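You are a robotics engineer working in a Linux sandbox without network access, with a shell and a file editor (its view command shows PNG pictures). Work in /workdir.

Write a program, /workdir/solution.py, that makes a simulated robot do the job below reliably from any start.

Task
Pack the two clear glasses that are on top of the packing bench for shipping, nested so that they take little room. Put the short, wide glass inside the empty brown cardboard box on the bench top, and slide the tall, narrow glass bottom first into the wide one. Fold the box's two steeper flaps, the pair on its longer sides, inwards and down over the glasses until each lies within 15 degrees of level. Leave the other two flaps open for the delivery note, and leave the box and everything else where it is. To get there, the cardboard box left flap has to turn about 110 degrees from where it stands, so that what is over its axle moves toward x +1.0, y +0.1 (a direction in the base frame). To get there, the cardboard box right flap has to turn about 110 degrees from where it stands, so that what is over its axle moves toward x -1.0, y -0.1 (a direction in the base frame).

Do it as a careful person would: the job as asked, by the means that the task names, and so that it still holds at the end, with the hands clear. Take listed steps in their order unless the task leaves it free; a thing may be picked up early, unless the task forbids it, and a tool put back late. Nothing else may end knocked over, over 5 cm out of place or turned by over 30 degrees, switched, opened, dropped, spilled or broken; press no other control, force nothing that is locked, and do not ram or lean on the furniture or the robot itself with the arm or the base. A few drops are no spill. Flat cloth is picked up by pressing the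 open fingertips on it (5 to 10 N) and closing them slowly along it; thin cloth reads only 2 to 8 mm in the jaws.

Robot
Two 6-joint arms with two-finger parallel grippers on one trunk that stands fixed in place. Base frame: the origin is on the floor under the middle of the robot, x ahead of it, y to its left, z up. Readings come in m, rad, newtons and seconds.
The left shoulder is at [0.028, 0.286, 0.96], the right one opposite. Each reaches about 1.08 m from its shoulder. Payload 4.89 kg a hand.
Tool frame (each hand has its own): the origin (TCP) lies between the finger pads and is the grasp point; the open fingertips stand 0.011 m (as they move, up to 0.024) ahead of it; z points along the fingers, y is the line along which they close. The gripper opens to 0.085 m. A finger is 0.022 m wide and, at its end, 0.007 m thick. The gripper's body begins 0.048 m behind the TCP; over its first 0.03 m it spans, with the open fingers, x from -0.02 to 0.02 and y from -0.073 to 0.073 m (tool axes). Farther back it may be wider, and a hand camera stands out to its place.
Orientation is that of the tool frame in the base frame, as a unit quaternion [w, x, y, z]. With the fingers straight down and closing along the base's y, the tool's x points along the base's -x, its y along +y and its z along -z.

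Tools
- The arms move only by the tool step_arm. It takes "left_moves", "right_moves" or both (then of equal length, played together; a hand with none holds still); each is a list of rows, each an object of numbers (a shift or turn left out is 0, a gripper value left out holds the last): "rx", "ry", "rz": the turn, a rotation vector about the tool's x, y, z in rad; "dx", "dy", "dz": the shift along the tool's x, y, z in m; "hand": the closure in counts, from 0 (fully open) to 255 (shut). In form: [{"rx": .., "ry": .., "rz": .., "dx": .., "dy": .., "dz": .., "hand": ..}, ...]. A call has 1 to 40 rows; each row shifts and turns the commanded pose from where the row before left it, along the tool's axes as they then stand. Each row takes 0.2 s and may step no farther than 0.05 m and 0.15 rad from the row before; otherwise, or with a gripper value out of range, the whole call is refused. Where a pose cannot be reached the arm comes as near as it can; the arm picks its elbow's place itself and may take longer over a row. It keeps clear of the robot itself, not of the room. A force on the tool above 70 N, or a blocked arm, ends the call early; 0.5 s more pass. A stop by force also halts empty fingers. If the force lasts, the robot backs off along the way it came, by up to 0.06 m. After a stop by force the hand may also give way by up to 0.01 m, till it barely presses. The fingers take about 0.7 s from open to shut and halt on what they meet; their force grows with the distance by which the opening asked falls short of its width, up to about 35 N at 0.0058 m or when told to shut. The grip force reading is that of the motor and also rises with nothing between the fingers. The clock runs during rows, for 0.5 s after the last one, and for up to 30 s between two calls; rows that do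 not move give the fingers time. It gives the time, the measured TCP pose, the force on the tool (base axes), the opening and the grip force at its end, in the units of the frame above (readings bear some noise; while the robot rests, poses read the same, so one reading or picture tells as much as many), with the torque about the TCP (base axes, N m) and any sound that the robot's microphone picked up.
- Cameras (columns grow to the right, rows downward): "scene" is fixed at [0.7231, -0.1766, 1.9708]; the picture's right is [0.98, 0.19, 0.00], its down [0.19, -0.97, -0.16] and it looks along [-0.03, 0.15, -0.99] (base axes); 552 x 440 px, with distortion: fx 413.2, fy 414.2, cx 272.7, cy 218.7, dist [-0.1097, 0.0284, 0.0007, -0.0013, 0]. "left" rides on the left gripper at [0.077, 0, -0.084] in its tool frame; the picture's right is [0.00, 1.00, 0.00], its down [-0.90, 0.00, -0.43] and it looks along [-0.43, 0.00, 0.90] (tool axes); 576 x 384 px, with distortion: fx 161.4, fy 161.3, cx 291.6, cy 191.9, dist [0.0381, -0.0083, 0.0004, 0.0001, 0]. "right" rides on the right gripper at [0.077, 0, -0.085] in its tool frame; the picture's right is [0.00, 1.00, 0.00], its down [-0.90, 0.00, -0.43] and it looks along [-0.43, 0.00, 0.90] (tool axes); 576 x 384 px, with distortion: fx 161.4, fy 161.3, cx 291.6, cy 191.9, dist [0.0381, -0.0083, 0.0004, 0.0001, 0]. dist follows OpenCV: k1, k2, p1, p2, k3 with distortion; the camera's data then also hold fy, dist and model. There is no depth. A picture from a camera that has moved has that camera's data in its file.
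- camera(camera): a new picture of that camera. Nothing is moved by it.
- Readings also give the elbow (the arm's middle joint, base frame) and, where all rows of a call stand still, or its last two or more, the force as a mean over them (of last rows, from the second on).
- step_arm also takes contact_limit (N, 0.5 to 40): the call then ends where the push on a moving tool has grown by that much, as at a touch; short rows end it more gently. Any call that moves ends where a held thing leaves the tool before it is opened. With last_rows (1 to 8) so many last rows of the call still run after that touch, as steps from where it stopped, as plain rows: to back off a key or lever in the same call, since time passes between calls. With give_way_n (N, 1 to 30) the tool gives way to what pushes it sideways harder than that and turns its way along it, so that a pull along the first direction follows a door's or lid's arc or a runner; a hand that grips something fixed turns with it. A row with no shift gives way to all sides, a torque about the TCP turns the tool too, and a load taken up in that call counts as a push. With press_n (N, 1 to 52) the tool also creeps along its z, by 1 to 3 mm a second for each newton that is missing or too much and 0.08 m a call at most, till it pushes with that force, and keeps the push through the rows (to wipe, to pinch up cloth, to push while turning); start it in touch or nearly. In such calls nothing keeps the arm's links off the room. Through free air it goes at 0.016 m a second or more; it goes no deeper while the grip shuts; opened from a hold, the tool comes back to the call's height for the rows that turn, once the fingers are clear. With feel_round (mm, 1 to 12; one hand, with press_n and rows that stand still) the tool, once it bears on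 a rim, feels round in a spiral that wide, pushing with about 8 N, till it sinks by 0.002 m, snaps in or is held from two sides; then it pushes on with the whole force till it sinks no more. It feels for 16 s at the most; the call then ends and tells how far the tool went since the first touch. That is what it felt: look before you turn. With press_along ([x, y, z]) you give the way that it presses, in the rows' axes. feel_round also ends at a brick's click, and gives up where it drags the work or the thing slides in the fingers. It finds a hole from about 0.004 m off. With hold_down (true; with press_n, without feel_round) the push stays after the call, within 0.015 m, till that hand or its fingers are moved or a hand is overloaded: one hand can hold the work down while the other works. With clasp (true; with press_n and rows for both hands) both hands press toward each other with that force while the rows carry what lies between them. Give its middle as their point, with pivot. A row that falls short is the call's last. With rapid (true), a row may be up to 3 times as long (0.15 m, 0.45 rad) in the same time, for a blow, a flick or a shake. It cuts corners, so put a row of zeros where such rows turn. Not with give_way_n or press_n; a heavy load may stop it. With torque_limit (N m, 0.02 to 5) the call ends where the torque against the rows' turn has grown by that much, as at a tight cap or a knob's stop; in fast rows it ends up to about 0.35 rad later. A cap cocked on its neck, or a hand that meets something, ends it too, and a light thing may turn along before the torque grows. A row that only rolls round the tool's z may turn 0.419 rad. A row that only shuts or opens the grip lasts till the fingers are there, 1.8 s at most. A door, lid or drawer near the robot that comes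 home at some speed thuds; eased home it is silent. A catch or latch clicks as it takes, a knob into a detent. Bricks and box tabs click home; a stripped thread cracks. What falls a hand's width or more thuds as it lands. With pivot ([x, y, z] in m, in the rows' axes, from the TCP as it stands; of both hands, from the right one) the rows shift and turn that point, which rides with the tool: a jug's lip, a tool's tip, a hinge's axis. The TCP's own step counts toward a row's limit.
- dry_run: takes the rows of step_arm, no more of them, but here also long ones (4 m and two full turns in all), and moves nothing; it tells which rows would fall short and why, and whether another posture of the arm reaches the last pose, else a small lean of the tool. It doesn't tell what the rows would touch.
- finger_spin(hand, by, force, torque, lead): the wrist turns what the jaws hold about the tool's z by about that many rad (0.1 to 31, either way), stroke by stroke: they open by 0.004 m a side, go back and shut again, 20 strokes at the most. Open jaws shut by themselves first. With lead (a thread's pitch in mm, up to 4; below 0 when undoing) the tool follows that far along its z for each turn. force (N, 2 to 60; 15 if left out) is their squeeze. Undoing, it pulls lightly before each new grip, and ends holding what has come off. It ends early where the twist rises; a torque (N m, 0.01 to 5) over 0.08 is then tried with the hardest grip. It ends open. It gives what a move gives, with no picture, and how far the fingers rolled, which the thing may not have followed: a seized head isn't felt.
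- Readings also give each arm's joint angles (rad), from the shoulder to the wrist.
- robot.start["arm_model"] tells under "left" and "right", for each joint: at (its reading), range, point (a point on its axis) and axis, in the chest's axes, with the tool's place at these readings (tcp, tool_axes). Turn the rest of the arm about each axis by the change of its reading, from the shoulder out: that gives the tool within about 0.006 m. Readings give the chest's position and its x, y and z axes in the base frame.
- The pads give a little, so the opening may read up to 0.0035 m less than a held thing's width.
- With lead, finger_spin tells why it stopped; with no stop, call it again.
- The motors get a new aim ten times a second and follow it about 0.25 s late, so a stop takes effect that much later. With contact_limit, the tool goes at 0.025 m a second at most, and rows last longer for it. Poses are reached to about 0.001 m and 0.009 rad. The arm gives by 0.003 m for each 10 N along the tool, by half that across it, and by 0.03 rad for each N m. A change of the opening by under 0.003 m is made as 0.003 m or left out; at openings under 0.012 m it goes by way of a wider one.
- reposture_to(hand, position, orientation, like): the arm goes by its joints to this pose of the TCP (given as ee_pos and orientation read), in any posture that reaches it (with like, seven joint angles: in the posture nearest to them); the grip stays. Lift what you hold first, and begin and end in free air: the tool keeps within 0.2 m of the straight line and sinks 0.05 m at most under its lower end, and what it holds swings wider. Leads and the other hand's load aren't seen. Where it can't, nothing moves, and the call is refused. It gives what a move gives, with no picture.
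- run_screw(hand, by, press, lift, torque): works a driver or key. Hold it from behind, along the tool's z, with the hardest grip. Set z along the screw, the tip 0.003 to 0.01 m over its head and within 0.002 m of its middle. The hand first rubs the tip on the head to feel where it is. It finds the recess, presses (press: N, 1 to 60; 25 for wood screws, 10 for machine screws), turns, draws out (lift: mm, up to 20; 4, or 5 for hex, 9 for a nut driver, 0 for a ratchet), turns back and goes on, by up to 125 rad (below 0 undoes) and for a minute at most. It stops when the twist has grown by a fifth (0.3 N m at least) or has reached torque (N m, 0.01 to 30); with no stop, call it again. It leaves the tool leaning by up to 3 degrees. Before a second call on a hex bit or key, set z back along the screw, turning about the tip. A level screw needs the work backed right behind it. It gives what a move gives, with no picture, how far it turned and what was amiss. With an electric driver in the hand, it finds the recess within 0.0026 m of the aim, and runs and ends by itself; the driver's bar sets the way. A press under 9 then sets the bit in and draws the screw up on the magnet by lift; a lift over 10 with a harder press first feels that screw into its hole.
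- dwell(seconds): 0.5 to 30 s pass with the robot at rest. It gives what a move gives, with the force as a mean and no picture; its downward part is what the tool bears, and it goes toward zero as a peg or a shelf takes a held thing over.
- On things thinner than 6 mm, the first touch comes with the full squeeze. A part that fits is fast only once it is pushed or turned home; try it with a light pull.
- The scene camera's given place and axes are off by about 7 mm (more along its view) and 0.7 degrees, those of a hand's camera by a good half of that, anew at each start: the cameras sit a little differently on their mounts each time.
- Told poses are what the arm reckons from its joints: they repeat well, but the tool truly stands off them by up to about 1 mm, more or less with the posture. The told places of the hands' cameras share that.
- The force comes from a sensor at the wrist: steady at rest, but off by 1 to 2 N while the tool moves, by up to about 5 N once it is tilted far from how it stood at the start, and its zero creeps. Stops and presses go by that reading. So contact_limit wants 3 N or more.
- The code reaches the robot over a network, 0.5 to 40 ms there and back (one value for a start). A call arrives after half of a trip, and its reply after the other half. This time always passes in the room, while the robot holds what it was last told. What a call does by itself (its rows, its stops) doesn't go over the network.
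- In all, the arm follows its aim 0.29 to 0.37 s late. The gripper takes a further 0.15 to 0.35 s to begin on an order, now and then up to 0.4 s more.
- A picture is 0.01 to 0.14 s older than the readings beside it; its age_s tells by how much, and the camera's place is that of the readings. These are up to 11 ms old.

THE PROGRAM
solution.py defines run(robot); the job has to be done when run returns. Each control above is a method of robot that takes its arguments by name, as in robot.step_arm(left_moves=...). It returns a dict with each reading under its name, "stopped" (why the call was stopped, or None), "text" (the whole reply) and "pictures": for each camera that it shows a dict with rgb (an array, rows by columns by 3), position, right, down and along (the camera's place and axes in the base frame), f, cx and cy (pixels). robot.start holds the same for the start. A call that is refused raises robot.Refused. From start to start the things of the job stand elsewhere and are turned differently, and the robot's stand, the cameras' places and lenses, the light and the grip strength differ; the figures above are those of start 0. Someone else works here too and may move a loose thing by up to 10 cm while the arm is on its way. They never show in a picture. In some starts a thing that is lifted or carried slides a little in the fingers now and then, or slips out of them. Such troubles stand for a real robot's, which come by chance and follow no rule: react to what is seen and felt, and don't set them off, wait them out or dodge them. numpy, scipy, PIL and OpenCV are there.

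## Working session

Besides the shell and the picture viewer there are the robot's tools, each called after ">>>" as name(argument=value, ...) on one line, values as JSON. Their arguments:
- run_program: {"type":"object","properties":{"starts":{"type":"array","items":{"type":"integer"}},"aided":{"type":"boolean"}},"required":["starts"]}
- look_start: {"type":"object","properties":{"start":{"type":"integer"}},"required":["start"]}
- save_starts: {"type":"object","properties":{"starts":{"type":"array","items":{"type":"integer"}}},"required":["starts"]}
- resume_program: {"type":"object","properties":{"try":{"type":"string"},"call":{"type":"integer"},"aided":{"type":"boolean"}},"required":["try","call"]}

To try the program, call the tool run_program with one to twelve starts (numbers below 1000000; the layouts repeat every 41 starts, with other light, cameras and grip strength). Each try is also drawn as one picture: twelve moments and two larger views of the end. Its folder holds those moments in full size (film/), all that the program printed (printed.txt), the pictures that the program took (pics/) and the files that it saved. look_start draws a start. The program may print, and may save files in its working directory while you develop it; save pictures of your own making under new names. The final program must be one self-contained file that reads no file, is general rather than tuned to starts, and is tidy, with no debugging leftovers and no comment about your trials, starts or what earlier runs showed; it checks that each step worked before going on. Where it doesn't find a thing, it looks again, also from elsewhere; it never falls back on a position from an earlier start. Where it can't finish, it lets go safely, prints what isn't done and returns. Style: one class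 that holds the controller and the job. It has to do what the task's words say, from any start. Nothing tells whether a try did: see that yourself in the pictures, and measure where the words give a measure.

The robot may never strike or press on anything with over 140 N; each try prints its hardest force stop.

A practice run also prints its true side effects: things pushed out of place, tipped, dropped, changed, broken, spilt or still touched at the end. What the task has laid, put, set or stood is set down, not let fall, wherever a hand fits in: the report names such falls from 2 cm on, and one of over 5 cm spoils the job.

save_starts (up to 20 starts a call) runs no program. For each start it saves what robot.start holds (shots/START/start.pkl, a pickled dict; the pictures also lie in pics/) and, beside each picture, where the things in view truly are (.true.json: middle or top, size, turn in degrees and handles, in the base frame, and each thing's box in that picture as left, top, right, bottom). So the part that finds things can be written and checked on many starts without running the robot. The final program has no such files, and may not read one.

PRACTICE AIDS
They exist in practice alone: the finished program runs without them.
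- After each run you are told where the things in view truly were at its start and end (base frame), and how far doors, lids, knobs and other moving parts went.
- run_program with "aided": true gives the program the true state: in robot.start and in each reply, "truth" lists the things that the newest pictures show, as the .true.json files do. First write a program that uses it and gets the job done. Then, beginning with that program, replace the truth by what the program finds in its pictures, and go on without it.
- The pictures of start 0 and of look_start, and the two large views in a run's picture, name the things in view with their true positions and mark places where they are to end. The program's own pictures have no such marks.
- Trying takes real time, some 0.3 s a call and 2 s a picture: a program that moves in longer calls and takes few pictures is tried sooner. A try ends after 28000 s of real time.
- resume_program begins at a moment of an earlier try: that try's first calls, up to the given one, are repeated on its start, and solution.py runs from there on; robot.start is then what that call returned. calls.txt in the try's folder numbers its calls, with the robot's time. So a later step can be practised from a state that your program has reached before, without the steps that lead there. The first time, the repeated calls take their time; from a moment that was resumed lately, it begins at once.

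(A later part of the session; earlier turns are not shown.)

>>> run_program(starts=[3,4], aided=true)

```text
start 3: the program ran to its end; ended at 123 s after 67 calls; force stops 0; side effects: none; picture: runs/004_start3/film.png
truly, at the start (base frame, m): tea glass middle [0.865, -0.167, 0.866], turned -155.0 degrees; cardboard box middle [0.857, 0.125, 0.906], turned 117.0 degrees; drinking glass middle [0.652, -0.321, 0.879], turned 24.0 degrees; cardboard box left flap middle [0.914, 0.011, 1.048], turned to 25.0 degrees (shut -90.0, open 60.0); cardboard box right flap middle [0.8, 0.239, 1.048], turned to 25.0 degrees (shut -90.0, open 60.0); cardboard box back flap middle [0.701, 0.047, 1.027], turned to 60.0 degrees (shut -90.0, open 60.0)
truly, at the end (base frame, m): cardboard box middle [0.857, 0.125, 0.906], turned 117.0 degrees; cardboard box left flap middle [0.875, 0.088, 0.995], turned to -87.9 degrees (shut -90.0, open 60.0); cardboard box right flap middle [0.839, 0.162, 0.993], turned to -90.0 degrees (shut -90.0, open 60.0)
truly, parts that move: cardboard box left flap turns from -90 (shut) to 60 (open) degrees: 25 at the start, -87.9 to 25.1 on the way, -87.9 at the end; cardboard box right flap turns from -90 (shut) to 60 (open) degrees: 25 at the start, -90 to 25 on the way, -90 at the end; cardboard box back flap turns from -90 (shut) to 60 (open) degrees: 60 at the start, 60 to 60 on the way, 60 at the end; cardboard box front flap turns from -90 (shut) to 60 (open) degrees: 60 at the start, 60 to 60 on the way, 60 at the end; brackets drawer slides from 0 (shut) to 312 (open) mm: 0 at the start, 0 to 0 on the way, 0 at the end; hire remotes drawer slides from 0 (shut) to 312 (open) mm: 0 at the start, 0 to 0 on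 the way, 0 at the end; bag sealer arm turns from 36 (shut) to 0 (open) degrees: 36 at the start, 36 to 36 on the way, 36 at the end
BG   send left 1 t 52.0 [-0.7  0.6 -1.2] [ 2.1 -2.3 -0. ] [0.6, -0.2, -1.1] 0.0851  []
DBG   send left 9 t 54.5 [-0.2  0.1 -0.9] [ 1.7 -1.8 -0. ] [0.8, -0.1, -0.6] 0.0851  []
DBG   held off [ 0.  -0.1  0.3] tilt 0 0.1
DBG   send left 5 t 58.3 [ 0.3  0.  -0.9] [ 0.2 -3.1 -0.2] [0.6, -0.7, -2.9] 0.0627  []
DBG  destination 0.0241 [-0.     0.042 -0.155]
DBG  route left clear [35. 17. 17.]
DBG   send left 19 t 63.1 [ 0.1 -0.1 -0.7] [-0.5  1.4  0.6] [0.8, -0.7, -2.5] 0.0627  []
DBG   held off [ 0.2 -0.7  0.6] tilt 11 11.1
DBG   held off [ 0.2 -0.7 -0.4] tilt 11 11.1
DBG   send left 8 t 65.4 [-0.2 -0.  -0.9] [-0.5  3.3 -2.5] [0.3, -0.7, -2.0] 0.0627  []
DBG   held off [ 0.1 -1.   0.3] tilt 0 0.0
DBG   send left 17 t 69.5 [ 0.5  0.9 -1.1] [ 2.3  2.1 -1.5] [0.3, 0.0, -1.9] 0.0627  []
DBG   send left 14 t 72.2 [-0.4 -0.4 11.1] [ 1.9  1.7 -1.2] [0.1, -0.5, 0.2] 0.0627 stopped in row 11 (left hand): the force on the tool changed by as much as was asked; the commanded pose now l []
DBG  touch at -0.0009053326680095175
DBG   send left 5 t 75.1 [0.3 0.1 0. ] [ 1.5  1.3 -1. ] [0.6, -0.2, -0.8] 0.0851  []
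DBG fold 1 left {'right': np.float64(0.0258), 'left': np.float64(0.0327)}
DBG  route left clear [10.8 10.8 12.4]
DBG   send left 17 t 82.3 [ 0.7  0.9 -0.1] [-0.7  0.6  5.2] [2.0, -1.1, -0.6] 0.0  []
DBG   send left 8 t 84.6 [ 0.1 -0.5  0. ] [-0.2 -1.2  1. ] [2.0, -0.2, -0.1] 0.0  []
DBG   send left 20 t 89.3 [0.4 0.2 0.4] [-1.9  5.   5.7] [1.1, -1.1, -0.6] 0.0  []
DBG   send left 6 t 91.1 [ 0.5  0.5 -0. ] [-1.5  4.   4.6] [1.6, -0.2, -1.6] 0.0  []
DBG flaps {-1: np.float64(25.1), 1: np.float64(-87.8)}
DBG fold -1 right {'right': np.float64(0.0293), 'left': np.float64(0.0172)}
DBG  route left clear [ 51.2  51.2 115. ]
DBG   send left 17 t 96.5 [ 0.2 -0.7  0.7] [-5.5 -0.4 -1.7] [0.5, -0.4, -0.4] 0.0  []
DBG  route right clear [114.8  11.8  11.8]
DBG   send right 40 t 107.3 [-1.1  1.7 -0.7] [-0.3  4.  -1.3] [-0.1, 3.2, -1.4] 0.0  []
DBG   send right 3 t 108.6 [-1.2  1.  -0. ] [ 0.5  4.3 -0.8] [0.1, 3.0, -1.1] 0.0  []
DBG   send right 10 t 111.3 [-0.9  0.8 -0.7] [ 1.2 -1.7  0.3] [0.2, 3.0, -1.1] 0.0  []
DBG   send right 19 t 115.8 [-1.3  0.4  0.2] [-7.5 -2.3  2.8] [0.4, 1.7, 0.6] 0.0  ['heard: thud']
DBG   send right 6 t 117.6 [-0.5  0.  -0.4] [-5.  -0.2  1.8] [-0.2, 2.2, -0.7] 0.0  []
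DBG flaps {-1: np.float64(-87.9), 1: np.float64(-90.0)}
DBG  route right clear [ 51.2  51.2 115. ]
DBG   send right 22 t 123.1 [-0.8 -0.6 -0.5] [-0.9 -6.4 -5.3] [-0.3, 0.0, -0.8] 0.0  []
DONE

start 4: the program ran to its end; ended at 200 s after 107 calls; force stops 0; side effects: none; picture: runs/004_start4/film.png
truly, at the start (base frame, m): tea glass middle [0.932, -0.13, 0.866], turned -70.0 degrees; cardboard box middle [0.871, 0.108, 0.906], turned -129.0 degrees; drinking glass middle [0.875, -0.285, 0.879], turned 69.0 degrees; cardboard box left flap middle [0.951, 0.207, 1.048], turned to 25.0 degrees (shut -90.0, open 60.0); cardboard box right flap middle [0.791, 0.009, 1.048], turned to 25.0 degrees (shut -90.0, open 60.0)
truly, at the end (base frame, m): cardboard box middle [0.871, 0.108, 0.906], turned -129.0 degrees; cardboard box left flap middle [0.897, 0.14, 0.995], turned to -87.8 degrees (shut -90.0, open 60.0); cardboard box right flap middle [0.845, 0.076, 0.993], turned to -90.0 degrees (shut -90.0, open 60.0)
truly, parts that move: cardboard box left flap turns from -90 (shut) to 60 (open) degrees: 25 at the start, -87.8 to 25.1 on the way, -87.8 at the end; cardboard box right flap turns from -90 (shut) to 60 (open) degrees: 25 at the start, -90 to 25 on the way, -90 at the end; cardboard box front flap turns from -90 (shut) to 60 (open) degrees: 60 at the start, 60 to 60 on the way, 60 at the end; cardboard box back flap turns from -90 (shut) to 60 (open) degrees: 60 at the start, 60 to 60 on the way, 60 at the end; hire remotes drawer slides from 0 (shut) to 312 (open) mm: 0 at the start, 0 to 0 on the way, 0 at the end; brackets drawer slides from 0 (shut) to 312 (open) mm: 0 at the start, 0 to 0 on the way, 0 at the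 end; bag sealer arm turns from 36 (shut) to 0 (open) degrees: 36 at the start, 36 to 36 on the way, 36 at the end
t 130.9 [-1.8 -0.4 -1.9] [ 4.5 -1.7  3.9] [0.2, -0.2, -1.1] 0.085  []
DBG   send left 10 t 133.6 [-0.8  0.4 -1.5] [ 3.  -3.7  0.2] [-0.3, -0.4, 0.2] 0.085  []
DBG   send left 6 t 135.5 [-0.9  0.3 -1.2] [ 1.6 -0.  -2.2] [0.1, 0.3, 1.6] 0.085  []
DBG   send left 1 t 136.4 [-0.9  0.4 -1.4] [-0.1  2.1 -4.3] [0.0, 0.4, 1.4] 0.085  []
DBG   send left 9 t 138.9 [-0.2  0.6 -0.7] [-0.1  1.7 -3.5] [0.1, 0.0, 1.4] 0.085  []
DBG   held off [0.  0.8 0.2] tilt 0 0.0
DBG   send left 5 t 142.8 [ 0.1  0.2 -0.5] [-0.1  1.4 -2.8] [0.0, 0.1, -0.8] 0.0616  []
DBG  destination 0.0257 [ 0.004  0.003 -0.155]
DBG  route left clear [35. 17. 17.]
DBG   send left 20 t 147.9 [ 1.1 -0.2 -0.4] [-1.2 -2.5  3.9] [-0.4, 0.2, 0.5] 0.0616  []
DBG   held off [ 0.6 -0.2  0.4] tilt 12 12.4
DBG   held off [ 0.6 -0.2  0.4] tilt 12 12.4
DBG   send left 7 t 150.0 [ 0.6 -0.2 -0.7] [ 5.4  4.1 -0.8] [-0.1, 0.7, -0.6] 0.0616  []
DBG   held off [0.8 0.  0.2] tilt 0 0.1
DBG   send left 17 t 154.1 [-0.5 -0.6 -0.2] [ 2.3  2.9 -0.8] [0.3, 0.8, -0.5] 0.0616  []
DBG   send left 14 t 156.9 [ 0.3 -0.5 11.5] [ 2.3  0.4 -0.6] [0.1, 0.8, -0.7] 0.0616 stopped in row 11 (left hand): the force on the tool changed by as much as was asked; the commanded pose now l []
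DBG  touch at -0.00045359921309606754
DBG   send left 5 t 159.8 [-0.5  0.4 -0.4] [ 1.4  2.3 -0.5] [0.2, 1.0, 0.6] 0.0846  []
DBG fold 1 left {'right': np.float64(0.0347), 'left': np.float64(0.0336)}
DBG  route left clear [11.  11.  12.2]
DBG   send left 35 t 170.4 [0.  0.9 1.4] [1.1 1.7 1.3] [0.7, 3.7, 6.9] 0.0  []
DBG   send left 10 t 173.2 [-0.6  0.   0.2] [-1.1  5.7 -2.6] [0.8, 3.9, 6.9] 0.0  []
DBG   send left 23 t 178.4 [ 0.7 -0.4  0.3] [ 3.1  1.9 -0.4] [-0.3, 3.2, 3.7] 0.0  []
DBG   send left 6 t 180.3 [ 0.4 -0.3  0.2] [ 2.5  1.5 -0.3] [0.2, 3.3, 2.8] 0.0  []
DBG flaps {-1: np.float64(25.1), 1: np.float64(-88.5)}
DBG fold -1 left {'right': np.float64(-0.0057), 'left': np.float64(0.0239)}
DBG  route left clear [52.3 13.7 13.7]
DBG   send left 19 t 186.1 [ 0.6  0.5 -0.7] [-3.9 -1.1 -1.7] [0.6, -3.7, 2.3] 0.0  []
DBG   send left 6 t 188.0 [ 0.1 -0.3 -0.3] [-0.7  2.6  1. ] [0.9, -4.7, 2.1] 0.0  []
DBG   send left 23 t 193.3 [0.4 0.  0.2] [ 0.5 -0.2 -2.9] [0.5, -2.9, 1.6] 0.0  ['heard: thud']
DBG   send left 6 t 195.2 [-0.1  0.4 -0.1] [-1.  -1.8  0. ] [0.0, -3.2, 1.0] 0.0  []
DBG flaps {-1: np.float64(-87.8), 1: np.float64(-90.0)}
DBG  route left clear [ 51.2  45.8 115. ]
DBG   send left 19 t 200.1 [0.9 0.3 0.1] [2.4 2.2 2.1] [0.7, 0.0, 0.4] 0.0  []
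DONE
```

```bash
cd /workdir; ls; ls dev runs; wc -l dev/*.py; cat dev/p1_head.py
```

```text
__pycache__
chk.py
dev
pics
runs
shots
solution.py
start0
view
dev:
a.txt
b.txt
base.py
e1.py
e2.py
offl.py
p1_head.py
p2_kin.py
p3_move.py
p4_stub.py
p5_job.py
study.py
study2.py
t1.py
t2.py
t3.py
t4.py
t5.py

runs:
002_start0
003_start7
004_start3
004_start4
   70 dev/base.py
   30 dev/e1.py
   34 dev/e2.py
   21 dev/offl.py
   85 dev/p1_head.py
  363 dev/p2_kin.py
   96 dev/p3_move.py
   54 dev/p4_stub.py
  136 dev/p5_job.py
   58 dev/study.py
   20 dev/study2.py
   26 dev/t1.py
   20 dev/t2.py
    8 dev/t3.py
   12 dev/t4.py
   16 dev/t5.py
 1049 total
"""Pack two glasses, nested, into the cardboard box and fold its two steep flaps."""

from collections import namedtuple

import cv2
import numpy as np
from scipy import ndimage
from scipy.spatial.transform import Rotation

UP = np.array([0.0, 0.0, 1.0])
HANDS = ("right", "left")

# The right arm (the left one is its mirror image); lengths in m, joints in rad.
ARM_BASE = np.array([0.06, -0.42, 0.96])
UPPER_ARM, FOREARM, WRIST_OFFSET, WRIST_LINK, TOOL_LENGTH = 0.425, 0.392, 0.134, 0.1, 0.242
MIRROR = {"right": np.array([1.0, 1.0, 1.0]), "left": np.array([1.0, -1.0, 1.0])}
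JOINT_LOW = np.array([-1.3, -1.0, 0.0, 0.0, 0.3, -3.05])
JOINT_HIGH = np.array([1.3, 1.9, 2.6, 4.2, 2.84, 3.05])
PARKED = np.array([-0.85, -0.35, 1.6, 1.25, 1.57, 0.0])
OPEN_GAP = 0.085
PAD_BALLS = 14

# The room.
BENCH_TOP, CLUTTER_TOP, WALL_X = 0.82, 0.91, 1.2
SHELF_CORNER = (0.97, 1.40)  # x and z of its lower front edge
BENCH_TOOLS_CORNER = (0.93, 0.42, 1.07)  # they stand beyond this x and y, up to this z

# The box: u runs across the hinges of the steep flaps, v along them.
HALF_U, HALF_V, BOX_TOP, BOX_FLOOR, FLAP_LENGTH = 0.102, 0.122, 0.993, 0.824, 0.122
STEEP, SHALLOW, FOLDED, FOLDED_ENOUGH = np.radians([25.0, 60.0, -87.0, -79.0])
SIDES = (-1, 1)

Glass = namedtuple("Glass", "name radius rim height pad_depth")
WIDE = Glass("short wide glass", 0.0395, 0.0378, 0.092, 0.010)
TALL = Glass("tall narrow glass", 0.0320, 0.0303, 0.118, 0.006)
NESTED_RISE = 0.012

# How a glass sits in the hand: the fingers' tilt when it is upright, and its foot in tool axes.
Grip = namedtuple("Grip", "glass tilt foot")
TILTS = np.radians(np.arange(-10, 56, 5))
HEADINGS = np.radians(np.arange(-180, 180, 7.5))
HOVER = 0.042
AMPLE, ROOMY, TIGHT = 0.024, 0.016, 0.003


def unit(vectors):
    return vectors / np.linalg.norm(vectors, axis=-1, keepdims=True)


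def dot(a, b):
    return (a * b).sum(-1)


def vec(*parts):
    return np.stack(np.broadcast_arrays(*parts), -1)


def turned(rotations, vectors):
    return np.einsum("...ij,...j->...i", rotations, vectors)


def beyond(*excesses):
    """Distance to a block, from how far a point lies outside it along each axis."""
    return np.sqrt(sum(np.maximum(excess, 0) ** 2 for excess in excesses))


def grid(*axes):
    return np.stack(np.meshgrid(*axes, indexing="ij"), -1).reshape(-1, len(axes))


class GlassPacker:
    """Controller and job: sees the bench, plans both arms round the box, and packs it."""

    def __init__(self, robot):
        self.robot = robot
        self.state = robot.start
        self.random = np.random.default_rng(0)
        self.aim = {hand: self.measured_pose(hand) for hand in HANDS}
        self.mount = {}
        self.scene_shift = np.zeros(3)
        self.box = None
        self.flaps = {side: STEEP for side in SIDES}
        self.feet = {}
        self.held = None
```

```bash
cd /workdir; cat dev/p2_kin.py
```

```text
    # ---------------------------------------------------------------- kinematics

    @staticmethod
    def tool_axes(heading, tilt):
        """Fingers down, closing level, tilted towards the heading, where the camera sits."""
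        x = vec(np.cos(tilt) * np.cos(heading), np.cos(tilt) * np.sin(heading), np.sin(tilt))
        z = vec(np.sin(tilt) * np.cos(heading), np.sin(tilt) * np.sin(heading), -np.cos(tilt))
        return np.stack([x, np.cross(z, x), z], -1)

    @staticmethod
    def inverse(hand, position, axes):
        """Joint angles for tool poses, and the reach that is left over."""
        mirror = MIRROR[hand]
        x, z = axes[..., 0] * mirror, axes[..., 2] * mirror
        wrist = position * mirror - TOOL_LENGTH * z - ARM_BASE
        offset = np.minimum(WRIST_OFFSET / np.hypot(wrist[..., 0], wrist[..., 1]), 1)
        pan = np.arctan2(wrist[..., 1], wrist[..., 0]) - np.arcsin(offset)
        ahead, aside = vec(np.cos(pan), np.sin(pan), 0), vec(-np.sin(pan), np.cos(pan), 0)
        link = unit(np.cross(z, aside))
        end = wrist - WRIST_LINK * link
        out, up = dot(end, ahead), end[..., 2]
        span = np.hypot(out, up)
        bend = (span ** 2 - UPPER_ARM ** 2 - FOREARM ** 2) / (2 * UPPER_ARM * FOREARM)
        elbow = np.arccos(np.clip(bend, -1, 1))
        lift = np.arctan2(out, up) - np.arctan2(FOREARM * np.sin(elbow),
                                                UPPER_ARM + FOREARM * np.cos(elbow))
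        pitch = lift + elbow + np.arctan2(link[..., 2], dot(link, ahead))
        swing = np.arccos(np.clip(dot(z, aside), -1, 1))
        roll = np.arctan2(dot(x, np.cross(link, z)), -dot(x, link))
        return vec(pan, lift, elbow, pitch, swing, roll), UPPER_ARM + FOREARM - span

    @staticmethod
    def forward(hand, joints):
        """Tool position and axes, and points along the forearm and the wrist."""
        pan = joints[..., 0]
        lift, elbow, pitch, swing, roll = (joints[..., k, None] for k in range(1, 6))
        ahead, aside = vec(np.cos(pan), np.sin(pan), 0), vec(-np.sin(pan), np.cos(pan), 0)
        knee = ARM_BASE + 0.007 * aside + UPPER_ARM * (np.sin(lift) * ahead + np.cos(lift) * UP)
        end = knee + FOREARM * (np.sin(lift + elbow) * ahead + np.cos(lift + elbow) * UP)
        corner = end + (WRIST_OFFSET - 0.007) * aside
        link = np.cos(lift + elbow - pitch) * ahead - np.sin(lift + elbow - pitch) * UP
        z = np.cos(swing) * aside + np.sin(swing) * np.cross(aside, link)
        x = np.sin(roll) * np.cross(link, z) - np.cos(roll) * link
        position = corner + WRIST_LINK * link + TOOL_LENGTH * z
        points = ([knee + (end - knee) * share for share in (0.4, 0.55, 0.7, 0.8, 0.9)]
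                  + [end + aside * step for step in (-0.018, 0.015, 0.05, 0.085)]
                  + [corner + link * step for step in (-0.018, 0.015, 0.045, 0.075)])
        mirror = MIRROR[hand]
        x, z = x * mirror, z * mirror
        return position * mirror, np.stack([x, np.cross(z, x), z], -1), np.stack(points, -2) * mirror

    @staticmethod
    def fingertip(gap):
        """How far the fingertips stand ahead of the TCP at this opening."""
        return np.sqrt(0.057 ** 2 - (gap / 2 - 0.0057) ** 2) - 0.0325

    def grip_at(self, glass, tilt):
        """The grip that takes a glass just under its rim with the middle of the pads."""
        up = np.array([np.sin(tilt), 0, -np.cos(tilt)])
        pad = np.array([0, 0, self.fingertip(2 * glass.radius) - 0.017])
        return Grip(glass, tilt, pad - (glass.height - glass.pad_depth) * up)

    def grip_pose(self, grip, foot, heading):
        """The tool pose at which a gripped glass stands upright on this point."""
        axes = self.tool_axes(heading, grip.tilt)
        return foot - turned(axes, grip.foot), axes

    # ---------------------------------------------------------------- clearance

    def tool_balls(self, gap, grip=None):
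        """Balls (x, y, z, radius in tool axes) that fill the hand and its load, pads first."""
        y, tip, shut = gap / 2, self.fingertip(gap), 1 - gap / OPEN_GAP
        if gap == 0:
            balls = [(x, 0, tip - back, 0.0078) for x in (-0.004, 0.004)
                     for back in np.linspace(0.007, 0.034, PAD_BALLS // 2)]
        else:
            balls = [(x, side * (y + 0.004), tip - back, 0.007) for side in SIDES
                     for x in (-0.005, 0.005) for back in (0.006, 0.019)]
        for side in SIDES:
            balls += [(0, side * (y + 0.007), tip - 0.036, 0.012),
                      (0, side * (y + 0.015), tip - 0.05, 0.017),
                      (0, side * (y / 2 + 0.041 - 0.002 * shut), -0.062 + 0.018 * shut, 0.013),
                      (0, side * (0.058 - 0.006 * shut), -0.084 + 0.021 * shut, 0.014),
                      (0, side * (y / 2 + 0.01), tip / 2 - 0.06, 0.021),
                      (0, side * 0.026, -0.085, 0.024)]
        balls += [(0, 0, -0.09, 0.033), (0.08, -0.008, -0.096, 0.025), (0.08, 0.008, -0.096, 0.025),
                  (0.052, 0, -0.115, 0.018)]
        balls += [(0, 0, z, 0.04) for z in (-0.12, -0.15, -0.18, -0.21, -0.24, -0.262)]
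        if grip is not None:
            radius, height = grip.glass.radius, grip.glass.height
            up = np.array([np.sin(grip.tilt), 0, -np.cos(grip.tilt)])
            across = np.array([np.cos(grip.tilt), 0, np.sin(grip.tilt)])
            balls += [(*(grip.foot + up * rise), radius)
                      for rise in np.linspace(radius, height - radius / 2, 4)]
            for angle in np.arange(10) * np.pi / 5:
                out = (radius - 0.009) * (np.cos(angle) * across + [0, np.sin(angle), 0])
                balls.append((*(grip.foot + out + 0.008 * up), 0.009))
        return np.array(balls)

    def arm_balls(self, hand, joints, balls):
        """Centres and radii of the balls of hand, wrist and forearm at these joint angles."""
        position, axes, points = self.forward(hand, joints)
        tool = position[..., None, :] + balls[:, :3] @ np.swapaxes(axes, -1, -2)
        radii = np.r_[balls[:, 3], np.full(points.shape[-2], 0.041)]
        return np.concatenate([tool, points], -2).astype(np.float32), radii.astype(np.float32)

    @staticmethod
    def box_axes(box):
        yaw = box[..., 2]
        return vec(np.cos(yaw), np.sin(yaw), 0), vec(-np.sin(yaw), np.cos(yaw), 0)

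    def box_coordinates(self, points):
        x, y = points[..., 0] - float(self.box[0]), points[..., 1] - float(self.box[1])
        cos, sin = float(np.cos(self.box[2])), float(np.sin(self.box[2]))
        return x * cos + y * sin, y * cos - x * sin, points[..., 2] - BOX_TOP

    @staticmethod
    def board_distance(out, along, rise, angle, length, half_width):
        """Distance to a board that leans outward by an angle from a hinge at the origin."""
        sin, cos = np.sin(angle, dtype=np.float32), np.cos(angle, dtype=np.float32)
        return beyond(np.abs(out * sin + rise * cos - length / 2) - length / 2,
                      np.abs(along) - half_width, np.abs(out * cos - rise * sin) - 0.002)

    def flap_distance(self, points, side, angle):
        u, v, rise = self.box_coordinates(points)
        return self.board_distance(side * u - HALF_U, v, rise, angle, FLAP_LENGTH, HALF_V)

    def room_distance(self, points, ignore=()):
        """Distance from points to the box, the standing glasses and the room."""
        x, y, z = points[..., 0], points[..., 1], points[..., 2]
        tools_x, tools_y, tools_z = BENCH_TOOLS_CORNER
        distances = [WALL_X - x, beyond(SHELF_CORNER[0] - x, SHELF_CORNER[1] - z),
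                     beyond(tools_x - x, tools_y - y, z - tools_z)]
        if self.box is not None:
            u, v, rise = self.box_coordinates(points)
            out_u, out_v, wall = np.abs(u) - HALF_U, np.abs(v) - HALF_V, BOX_TOP - BENCH_TOP
            distances += [self.board_distance(out_u, v, rise, np.pi, wall, HALF_V),
                          self.board_distance(out_v, u, rise, np.pi, wall, HALF_U),
                          self.board_distance(out_v, u, rise - 0.004, SHALLOW, FLAP_LENGTH, HALF_U)]
            distances += [self.flap_distance(points, side, angle)
                          for side, angle in self.flaps.items() if side not in ignore]
        for glass, foot in self.feet.items():
            if glass not in ignore:
                foot_x, foot_y, foot_z = map(float, foot)
                distances.append(beyond(np.hypot(x - foot_x, y - foot_y) - glass.radius,
                                        z - foot_z - glass.height))
        return np.minimum.reduce(distances)

    @staticmethod
    def joint_margin(joints, spare=np.inf):
        """Room to the joints' limits and to the end of the reach, scaled to weigh as metres."""
        room = np.minimum(joints - JOINT_LOW, JOINT_HIGH - joints).min(-1)
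        return np.minimum(0.25 * (room - 0.03), 3 * (spare - 0.002))

    def clearance(self, hand, joints, balls, ignore=()):
        centres, radii = self.arm_balls(hand, joints, balls)
        return (self.room_distance(centres, ignore) - radii).min(-1)

    # ---------------------------------------------------------------- planning

    def search(self, cost, seeds, spread, rounds=12, count=200, keep=10, shrink=0.75):
        """Minimise a vectorised cost by varying the best candidates ever more finely."""
        pool, costs = seeds, cost(seeds)
        for step in range(rounds):
            best = np.argsort(costs)[:keep]
            pool, costs = pool[best], costs[best]
            noise = self.random.standard_normal((count, pool.shape[1]))
            noise *= self.random.uniform(0.2, 1, (count, 1)) * spread * shrink ** step
            trials = pool[self.random.integers(len(pool), size=count)] + noise
            pool, costs = np.vstack([pool, trials]), np.r_[costs, cost(trials)]
        return pool[costs.argmin()], costs.min()

    def stances(self, hand, grips, feet, rise=HOVER):
        """For each foot point and grip: the best margin of a vertical stroke, and its heading."""
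        margins = np.empty((len(feet), len(grips), len(HEADINGS)))
        for index, grip in enumerate(grips):
            position, axes = self.grip_pose(grip, feet[:, None], HEADINGS)
            ignore = (TALL, WIDE) if rise > HOVER else (grip.glass,)
            balls = self.tool_balls(OPEN_GAP, grip)
            margin = np.full(position.shape[:2], np.inf)
            for height in np.linspace(rise, 0, 3):
                joints, spare = self.inverse(hand, position + height * UP, axes)
                margin = np.minimum(margin, self.joint_margin(joints, spare))
                live = margin > 0
                margin[live] = np.minimum(margin[live],
                                          self.clearance(hand, joints[live], balls, ignore))
            margins[:, index] = self.capped(margin) - 0.004 * abs(grip.tilt - 0.25)
        return margins.max(-1), HEADINGS[margins.argmax(-1)]

    @staticmethod
    def capped(margin):
        return np.minimum(margin, AMPLE + 0.1 * (margin - AMPLE))

    def route(self, hand, goal, gap, effort=1):
        """Dense joint angles from the present aim to a goal and their clearances, or None."""
        start = self.inverse(hand, *self.aim[hand])[0]
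        balls = self.tool_balls(gap, self.held)
        ends, radii = self.arm_balls(hand, np.array([start, goal]), balls)
        end_low = (ends[..., 2] - radii).min(-1)
        end_place = self.forward(hand, np.array([start, goal]))[0][:, :2]

        def spread_out(vias, steps):
            vias = vias.reshape(len(vias), -1, 6)
            knots = np.concatenate([np.tile(start, (len(vias), 1, 1)), vias,
                                    np.tile(goal, (len(vias), 1, 1))], 1)
            at = np.linspace(0, knots.shape[1] - 1, steps * (knots.shape[1] - 1) + 1)
            weights = np.maximum(1 - np.abs(at[:, None] - np.arange(knots.shape[1])), 0)
            return weights @ knots

        def assess(paths):
            position, axes, _ = self.forward(hand, paths)
            centres, radii = self.arm_balls(hand, paths, balls)
            clear = (self.room_distance(centres) - radii).min(-1)
            away = np.linalg.norm(position[..., None, :2] - end_place, axis=-1)
            floor = np.minimum(CLUTTER_TOP, (end_low - 0.035 + away).min(-1))
            clear = np.minimum(clear, (centres[..., 2] - radii).min(-1) - floor)
            return np.minimum(clear, self.joint_margin(paths) + 0.01), position, axes

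        def cost(vias):
            paths = spread_out(vias, 10)
            clear, position, axes = assess(paths)
            strides = np.linalg.norm(np.diff(position, axis=1), axis=-1)
            worry = (np.maximum(0.045 - clear, 0) / 0.03) ** 4
            worry += 20 * np.maximum(0.2 - paths[..., 2], 0) / 0.2
            if self.held is not None:
                up = turned(axes, vec(np.sin(self.held.tilt), 0, -np.cos(self.held.tilt)))
                worry += 20 * np.maximum(0.93 - up[..., 2], 0)
            length = np.linalg.norm(np.diff(paths, axis=1), axis=-1).sum(-1)
            return (((strides + 0.004) * (worry[:, 1:] + worry[:, :-1])).sum(-1)
                    + 3 * (strides ** 2).sum(-1) + 0.03 * length)

        spread = np.tile([0.1, 0.12, 0.2, 0.2, 0.15, 0.3], 3)
        for attempt in range(3 * effort):
            count = 300 * (attempt + 1)
            shares = np.sort(self.random.uniform(-0.4, 1.4, (count, 3, 1)).clip(0, 1), 1)
            raised = self.random.uniform(0, 0.55, (count, 3, 1)) * [0, -1, 0, -0.6, 0, 0]
            drawn_in = self.random.uniform(0, 0.5, (count, 3, 1)) * [0, -0.5, 1, 0.5, 0, 0]
            seeds = (start + shares * (goal - start) + raised + drawn_in).reshape(count, -1)
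            seeds[0] = np.linspace(start, goal, 5)[1:-1].ravel()
            vias, _ = self.search(cost, seeds, spread, rounds=16 + 6 * attempt, count=110,
                                  keep=6, shrink=0.91)
            path = spread_out(vias[None], 60)[0]
            clear = assess(path[None])[0][0]
            wanted = min(clear[0] - 0.004, clear[-1] - 0.004, ROOMY if attempt == 0 else 2 * TIGHT)
            if clear.min() >= wanted:
                return path, clear
        return None

    def box_spots(self):
        """Foot points on the floor of the box, and how far each is from its middle."""
        u, v = grid(np.linspace(-0.048, 0.048, 13), np.linspace(-0.066, 0.066, 17)).T
        across, along = self.box_axes(self.box)
        feet = [*self.box[:2], BOX_FLOOR] + u[:, None] * across + v[:, None] * along
        return feet, np.hypot(u, v)

    def targets(self, hand, grips):
        """Where the gripped glass can be put in the box: feet, margins and headings."""
        if grips[0].glass is TALL:
            feet = self.feet[WIDE][None] + NESTED_RISE * UP
            return (feet, *self.stances(hand, grips, feet, self.nesting_rise()))
        feet, off_centre = self.box_spots()
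        margins, headings = self.stances(hand, grips, feet)
        live = margins.max(-1) > max(0, margins.max() - 0.015)
        nesting = np.zeros(len(feet))
        nesting[live] = self.stances(hand, [self.grip_at(TALL, tilt) for tilt in TILTS[2:10]],
                                     feet[live] + NESTED_RISE * UP, self.nesting_rise())[0].max(-1)
        margins = np.minimum(margins, nesting[:, None] + 0.003) - 0.03 * off_centre[:, None]
        return feet, margins, headings

    @staticmethod
    def nesting_rise():
        return WIDE.height - NESTED_RISE + 0.018

    def plan_transfer(self, glass):
        """Hand, grip and heading to take a glass with, and whether to set it down on the way."""
        grips = [self.grip_at(glass, tilt) for tilt in TILTS]
        picks = {hand: self.stances(hand, grips, self.feet[glass][None]) for hand in HANDS}
        puts = {hand: self.targets(hand, grips)[1].max(0) for hand in HANDS}
        values = np.array([np.minimum(picks[hand][0][0], puts[hand]) for hand in HANDS])
        relay = False
        if values.max() < min(ROOMY, max(put.max() for put in puts.values()) - 0.004):
            _, onward, stances = self.relay_spots(glass, puts)
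            relayed = np.array([np.minimum(picks[hand][0][0] + 0.008,
                                           np.minimum(stances[hand], onward[:, None]).max(0))
                                + 0.1 * np.minimum(picks[hand][0][0], AMPLE) for hand in HANDS])
            if relayed.max() > values.max() + 0.006:
                values, relay = relayed, True
        which, tilt = np.unravel_index(values.argmax(), values.shape)
        margins, headings = picks[HANDS[which]]
        print('DBG transfer', glass.name, HANDS[which], 'tilt', np.degrees(TILTS[tilt]).round(), 'value', values.max().round(4), 'pick', margins[0, tilt].round(4), 'relay', relay)
        if min(values.max(), margins[0, tilt]) < 0:
            raise RuntimeError(f"no hand has room to move the {glass.name}")
        return HANDS[which], grips[tilt], headings[0, tilt], relay

    def relay_spots(self, glass, puts=None):
        """Free spots on the bench, how well the glass gets from each into the box, and stances."""
        grips = [self.grip_at(glass, tilt) for tilt in TILTS]
        puts = puts or {hand: self.targets(hand, grips)[1].max(0) for hand in HANDS}
        spots = self.free_spots()
        stances = {hand: self.stances(hand, grips, spots)[0] for hand in HANDS}
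        onward = np.max([np.minimum(stances[hand], puts[hand]).max(-1) for hand in HANDS], 0)
        return spots, onward, stances

    def fold_poses(self, side, shapes, angles):
        """Tool poses that keep the shut fingers on a flap's outer face as it passes the angles.

        A shape holds three knots: the fingertip's place along and from the hinge, the
        fingers' lean towards x and y, and the camera's heading.
        """
        at = 2 * (angles[0] - angles) / (angles[0] - angles[-1])
        weights = np.maximum(1 - np.abs(at[:, None] - np.arange(3)), 0)
        along, reach, lean_x, lean_y, heading = np.moveaxis(weights @ shapes.reshape(-1, 3, 5), -1, 0)
        lean = Rotation.from_rotvec(vec(lean_y, -lean_x, 0).reshape(-1, 3)).as_matrix()
        axes = lean.reshape(*along.shape, 3, 3) @ self.tool_axes(heading, 0.0)
        across, hinge = self.box_axes(self.box)
        sin, cos = np.sin(angles)[:, None], np.cos(angles)[:, None]
        radial, normal = side * sin * across + cos * UP, side * cos * across - sin * UP
        tip = np.array([0, 0, self.fingertip(0) - 0.007])
        pads = self.tool_balls(0)[:PAD_BALLS]
        offsets = (pads[:, :3] - tip) @ np.swapaxes(axes, -1, -2)
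        off_edge = beyond(reach[..., None] + dot(offsets, radial[:, None]) - FLAP_LENGTH,
                          np.abs(along[..., None] + offsets @ hinge) - HALF_V)
        stand_off = np.sqrt(np.maximum(pads[:, 3] ** 2 - off_edge ** 2, 0)) - dot(offsets, normal[:, None])
        stand_off = np.where(off_edge < pads[:, 3], stand_off, 0).max(-1) + 0.002
        contact = ([*self.box[:2], BOX_TOP] + side * HALF_U * across + along[..., None] * hinge
                   + reach[..., None] * radial + stand_off[..., None] * normal)
        inset = np.minimum(np.minimum(FLAP_LENGTH - reach, HALF_V - np.abs(along)), reach - 0.05)
        return contact - turned(axes, tip), axes, inset, dot(axes[..., 2], normal)

    def plan_fold(self, hand, side):
        """The best stroke of this hand for folding a flap: its margin, positions and axes."""
        first = self.flaps[side] + np.radians(8)
        angles = np.linspace(first, FOLDED, 13)
        balls = self.tool_balls(0)
        folded = [-side] if self.flaps[-side] < FOLDED_ENOUGH else []
        allowance = np.where(np.arange(len(balls) + 13) < PAD_BALLS + 12, 0.014, 0.004)

        def margins(shapes):
            position, axes, inset, hooking = self.fold_poses(side, shapes, angles)
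            joints, spare = self.inverse(hand, position, axes)
            centres, radii = self.arm_balls(hand, joints, balls)
            own = np.minimum.reduce([self.flap_distance(centres, side, angles[:, None])]
                                    + [self.flap_distance(centres, other, FOLDED) for other in folded])
            own += allowance - radii
            jump = np.abs(np.diff(joints, axis=1, prepend=joints[:, :1])).max(-1)
            return np.minimum.reduce([(self.room_distance(centres, (side, *folded)) - radii).min(-1),
                                      own[..., PAD_BALLS:].min(-1), inset, 0.06 * (0.9 - hooking),
                                      self.joint_margin(joints, spare), 0.1 * (0.6 - jump)])

        def cost(shapes):
            margin = self.capped(margins(shapes))
            turning = np.abs(np.diff(shapes.reshape(-1, 3, 5)[..., 2:], axis=1)).sum((1, 2))
            leaning = np.abs(shapes.reshape(-1, 3, 5)[..., 2:4]).mean((1, 2))
            return -margin.min(-1) - 0.3 * margin.mean(-1) + 0.0005 * turning + 0.001 * leaning

        knots = self.random.uniform([-0.11, 0.08, -0.3, -0.9, -np.pi], [0.11, 0.11, 1.0, 0.9, np.pi],
                                    (1500, 5))
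        seeds = np.tile(knots, 3) * np.r_[np.ones(5), 0.8, 1, 0.8, 0.8, 1, 0.6, 0.9, 0.7, 0.6, 1]
        shape, _ = self.search(cost, seeds, np.tile([0.02, 0.008, 0.15, 0.15, 0.3], 3),
                               rounds=30, count=150, keep=12, shrink=0.93)
        position, axes, _, _ = self.fold_poses(side, shape[None], np.linspace(first, FOLDED, 39))
        return margins(shape[None]).min(), position[0], axes[0]
```

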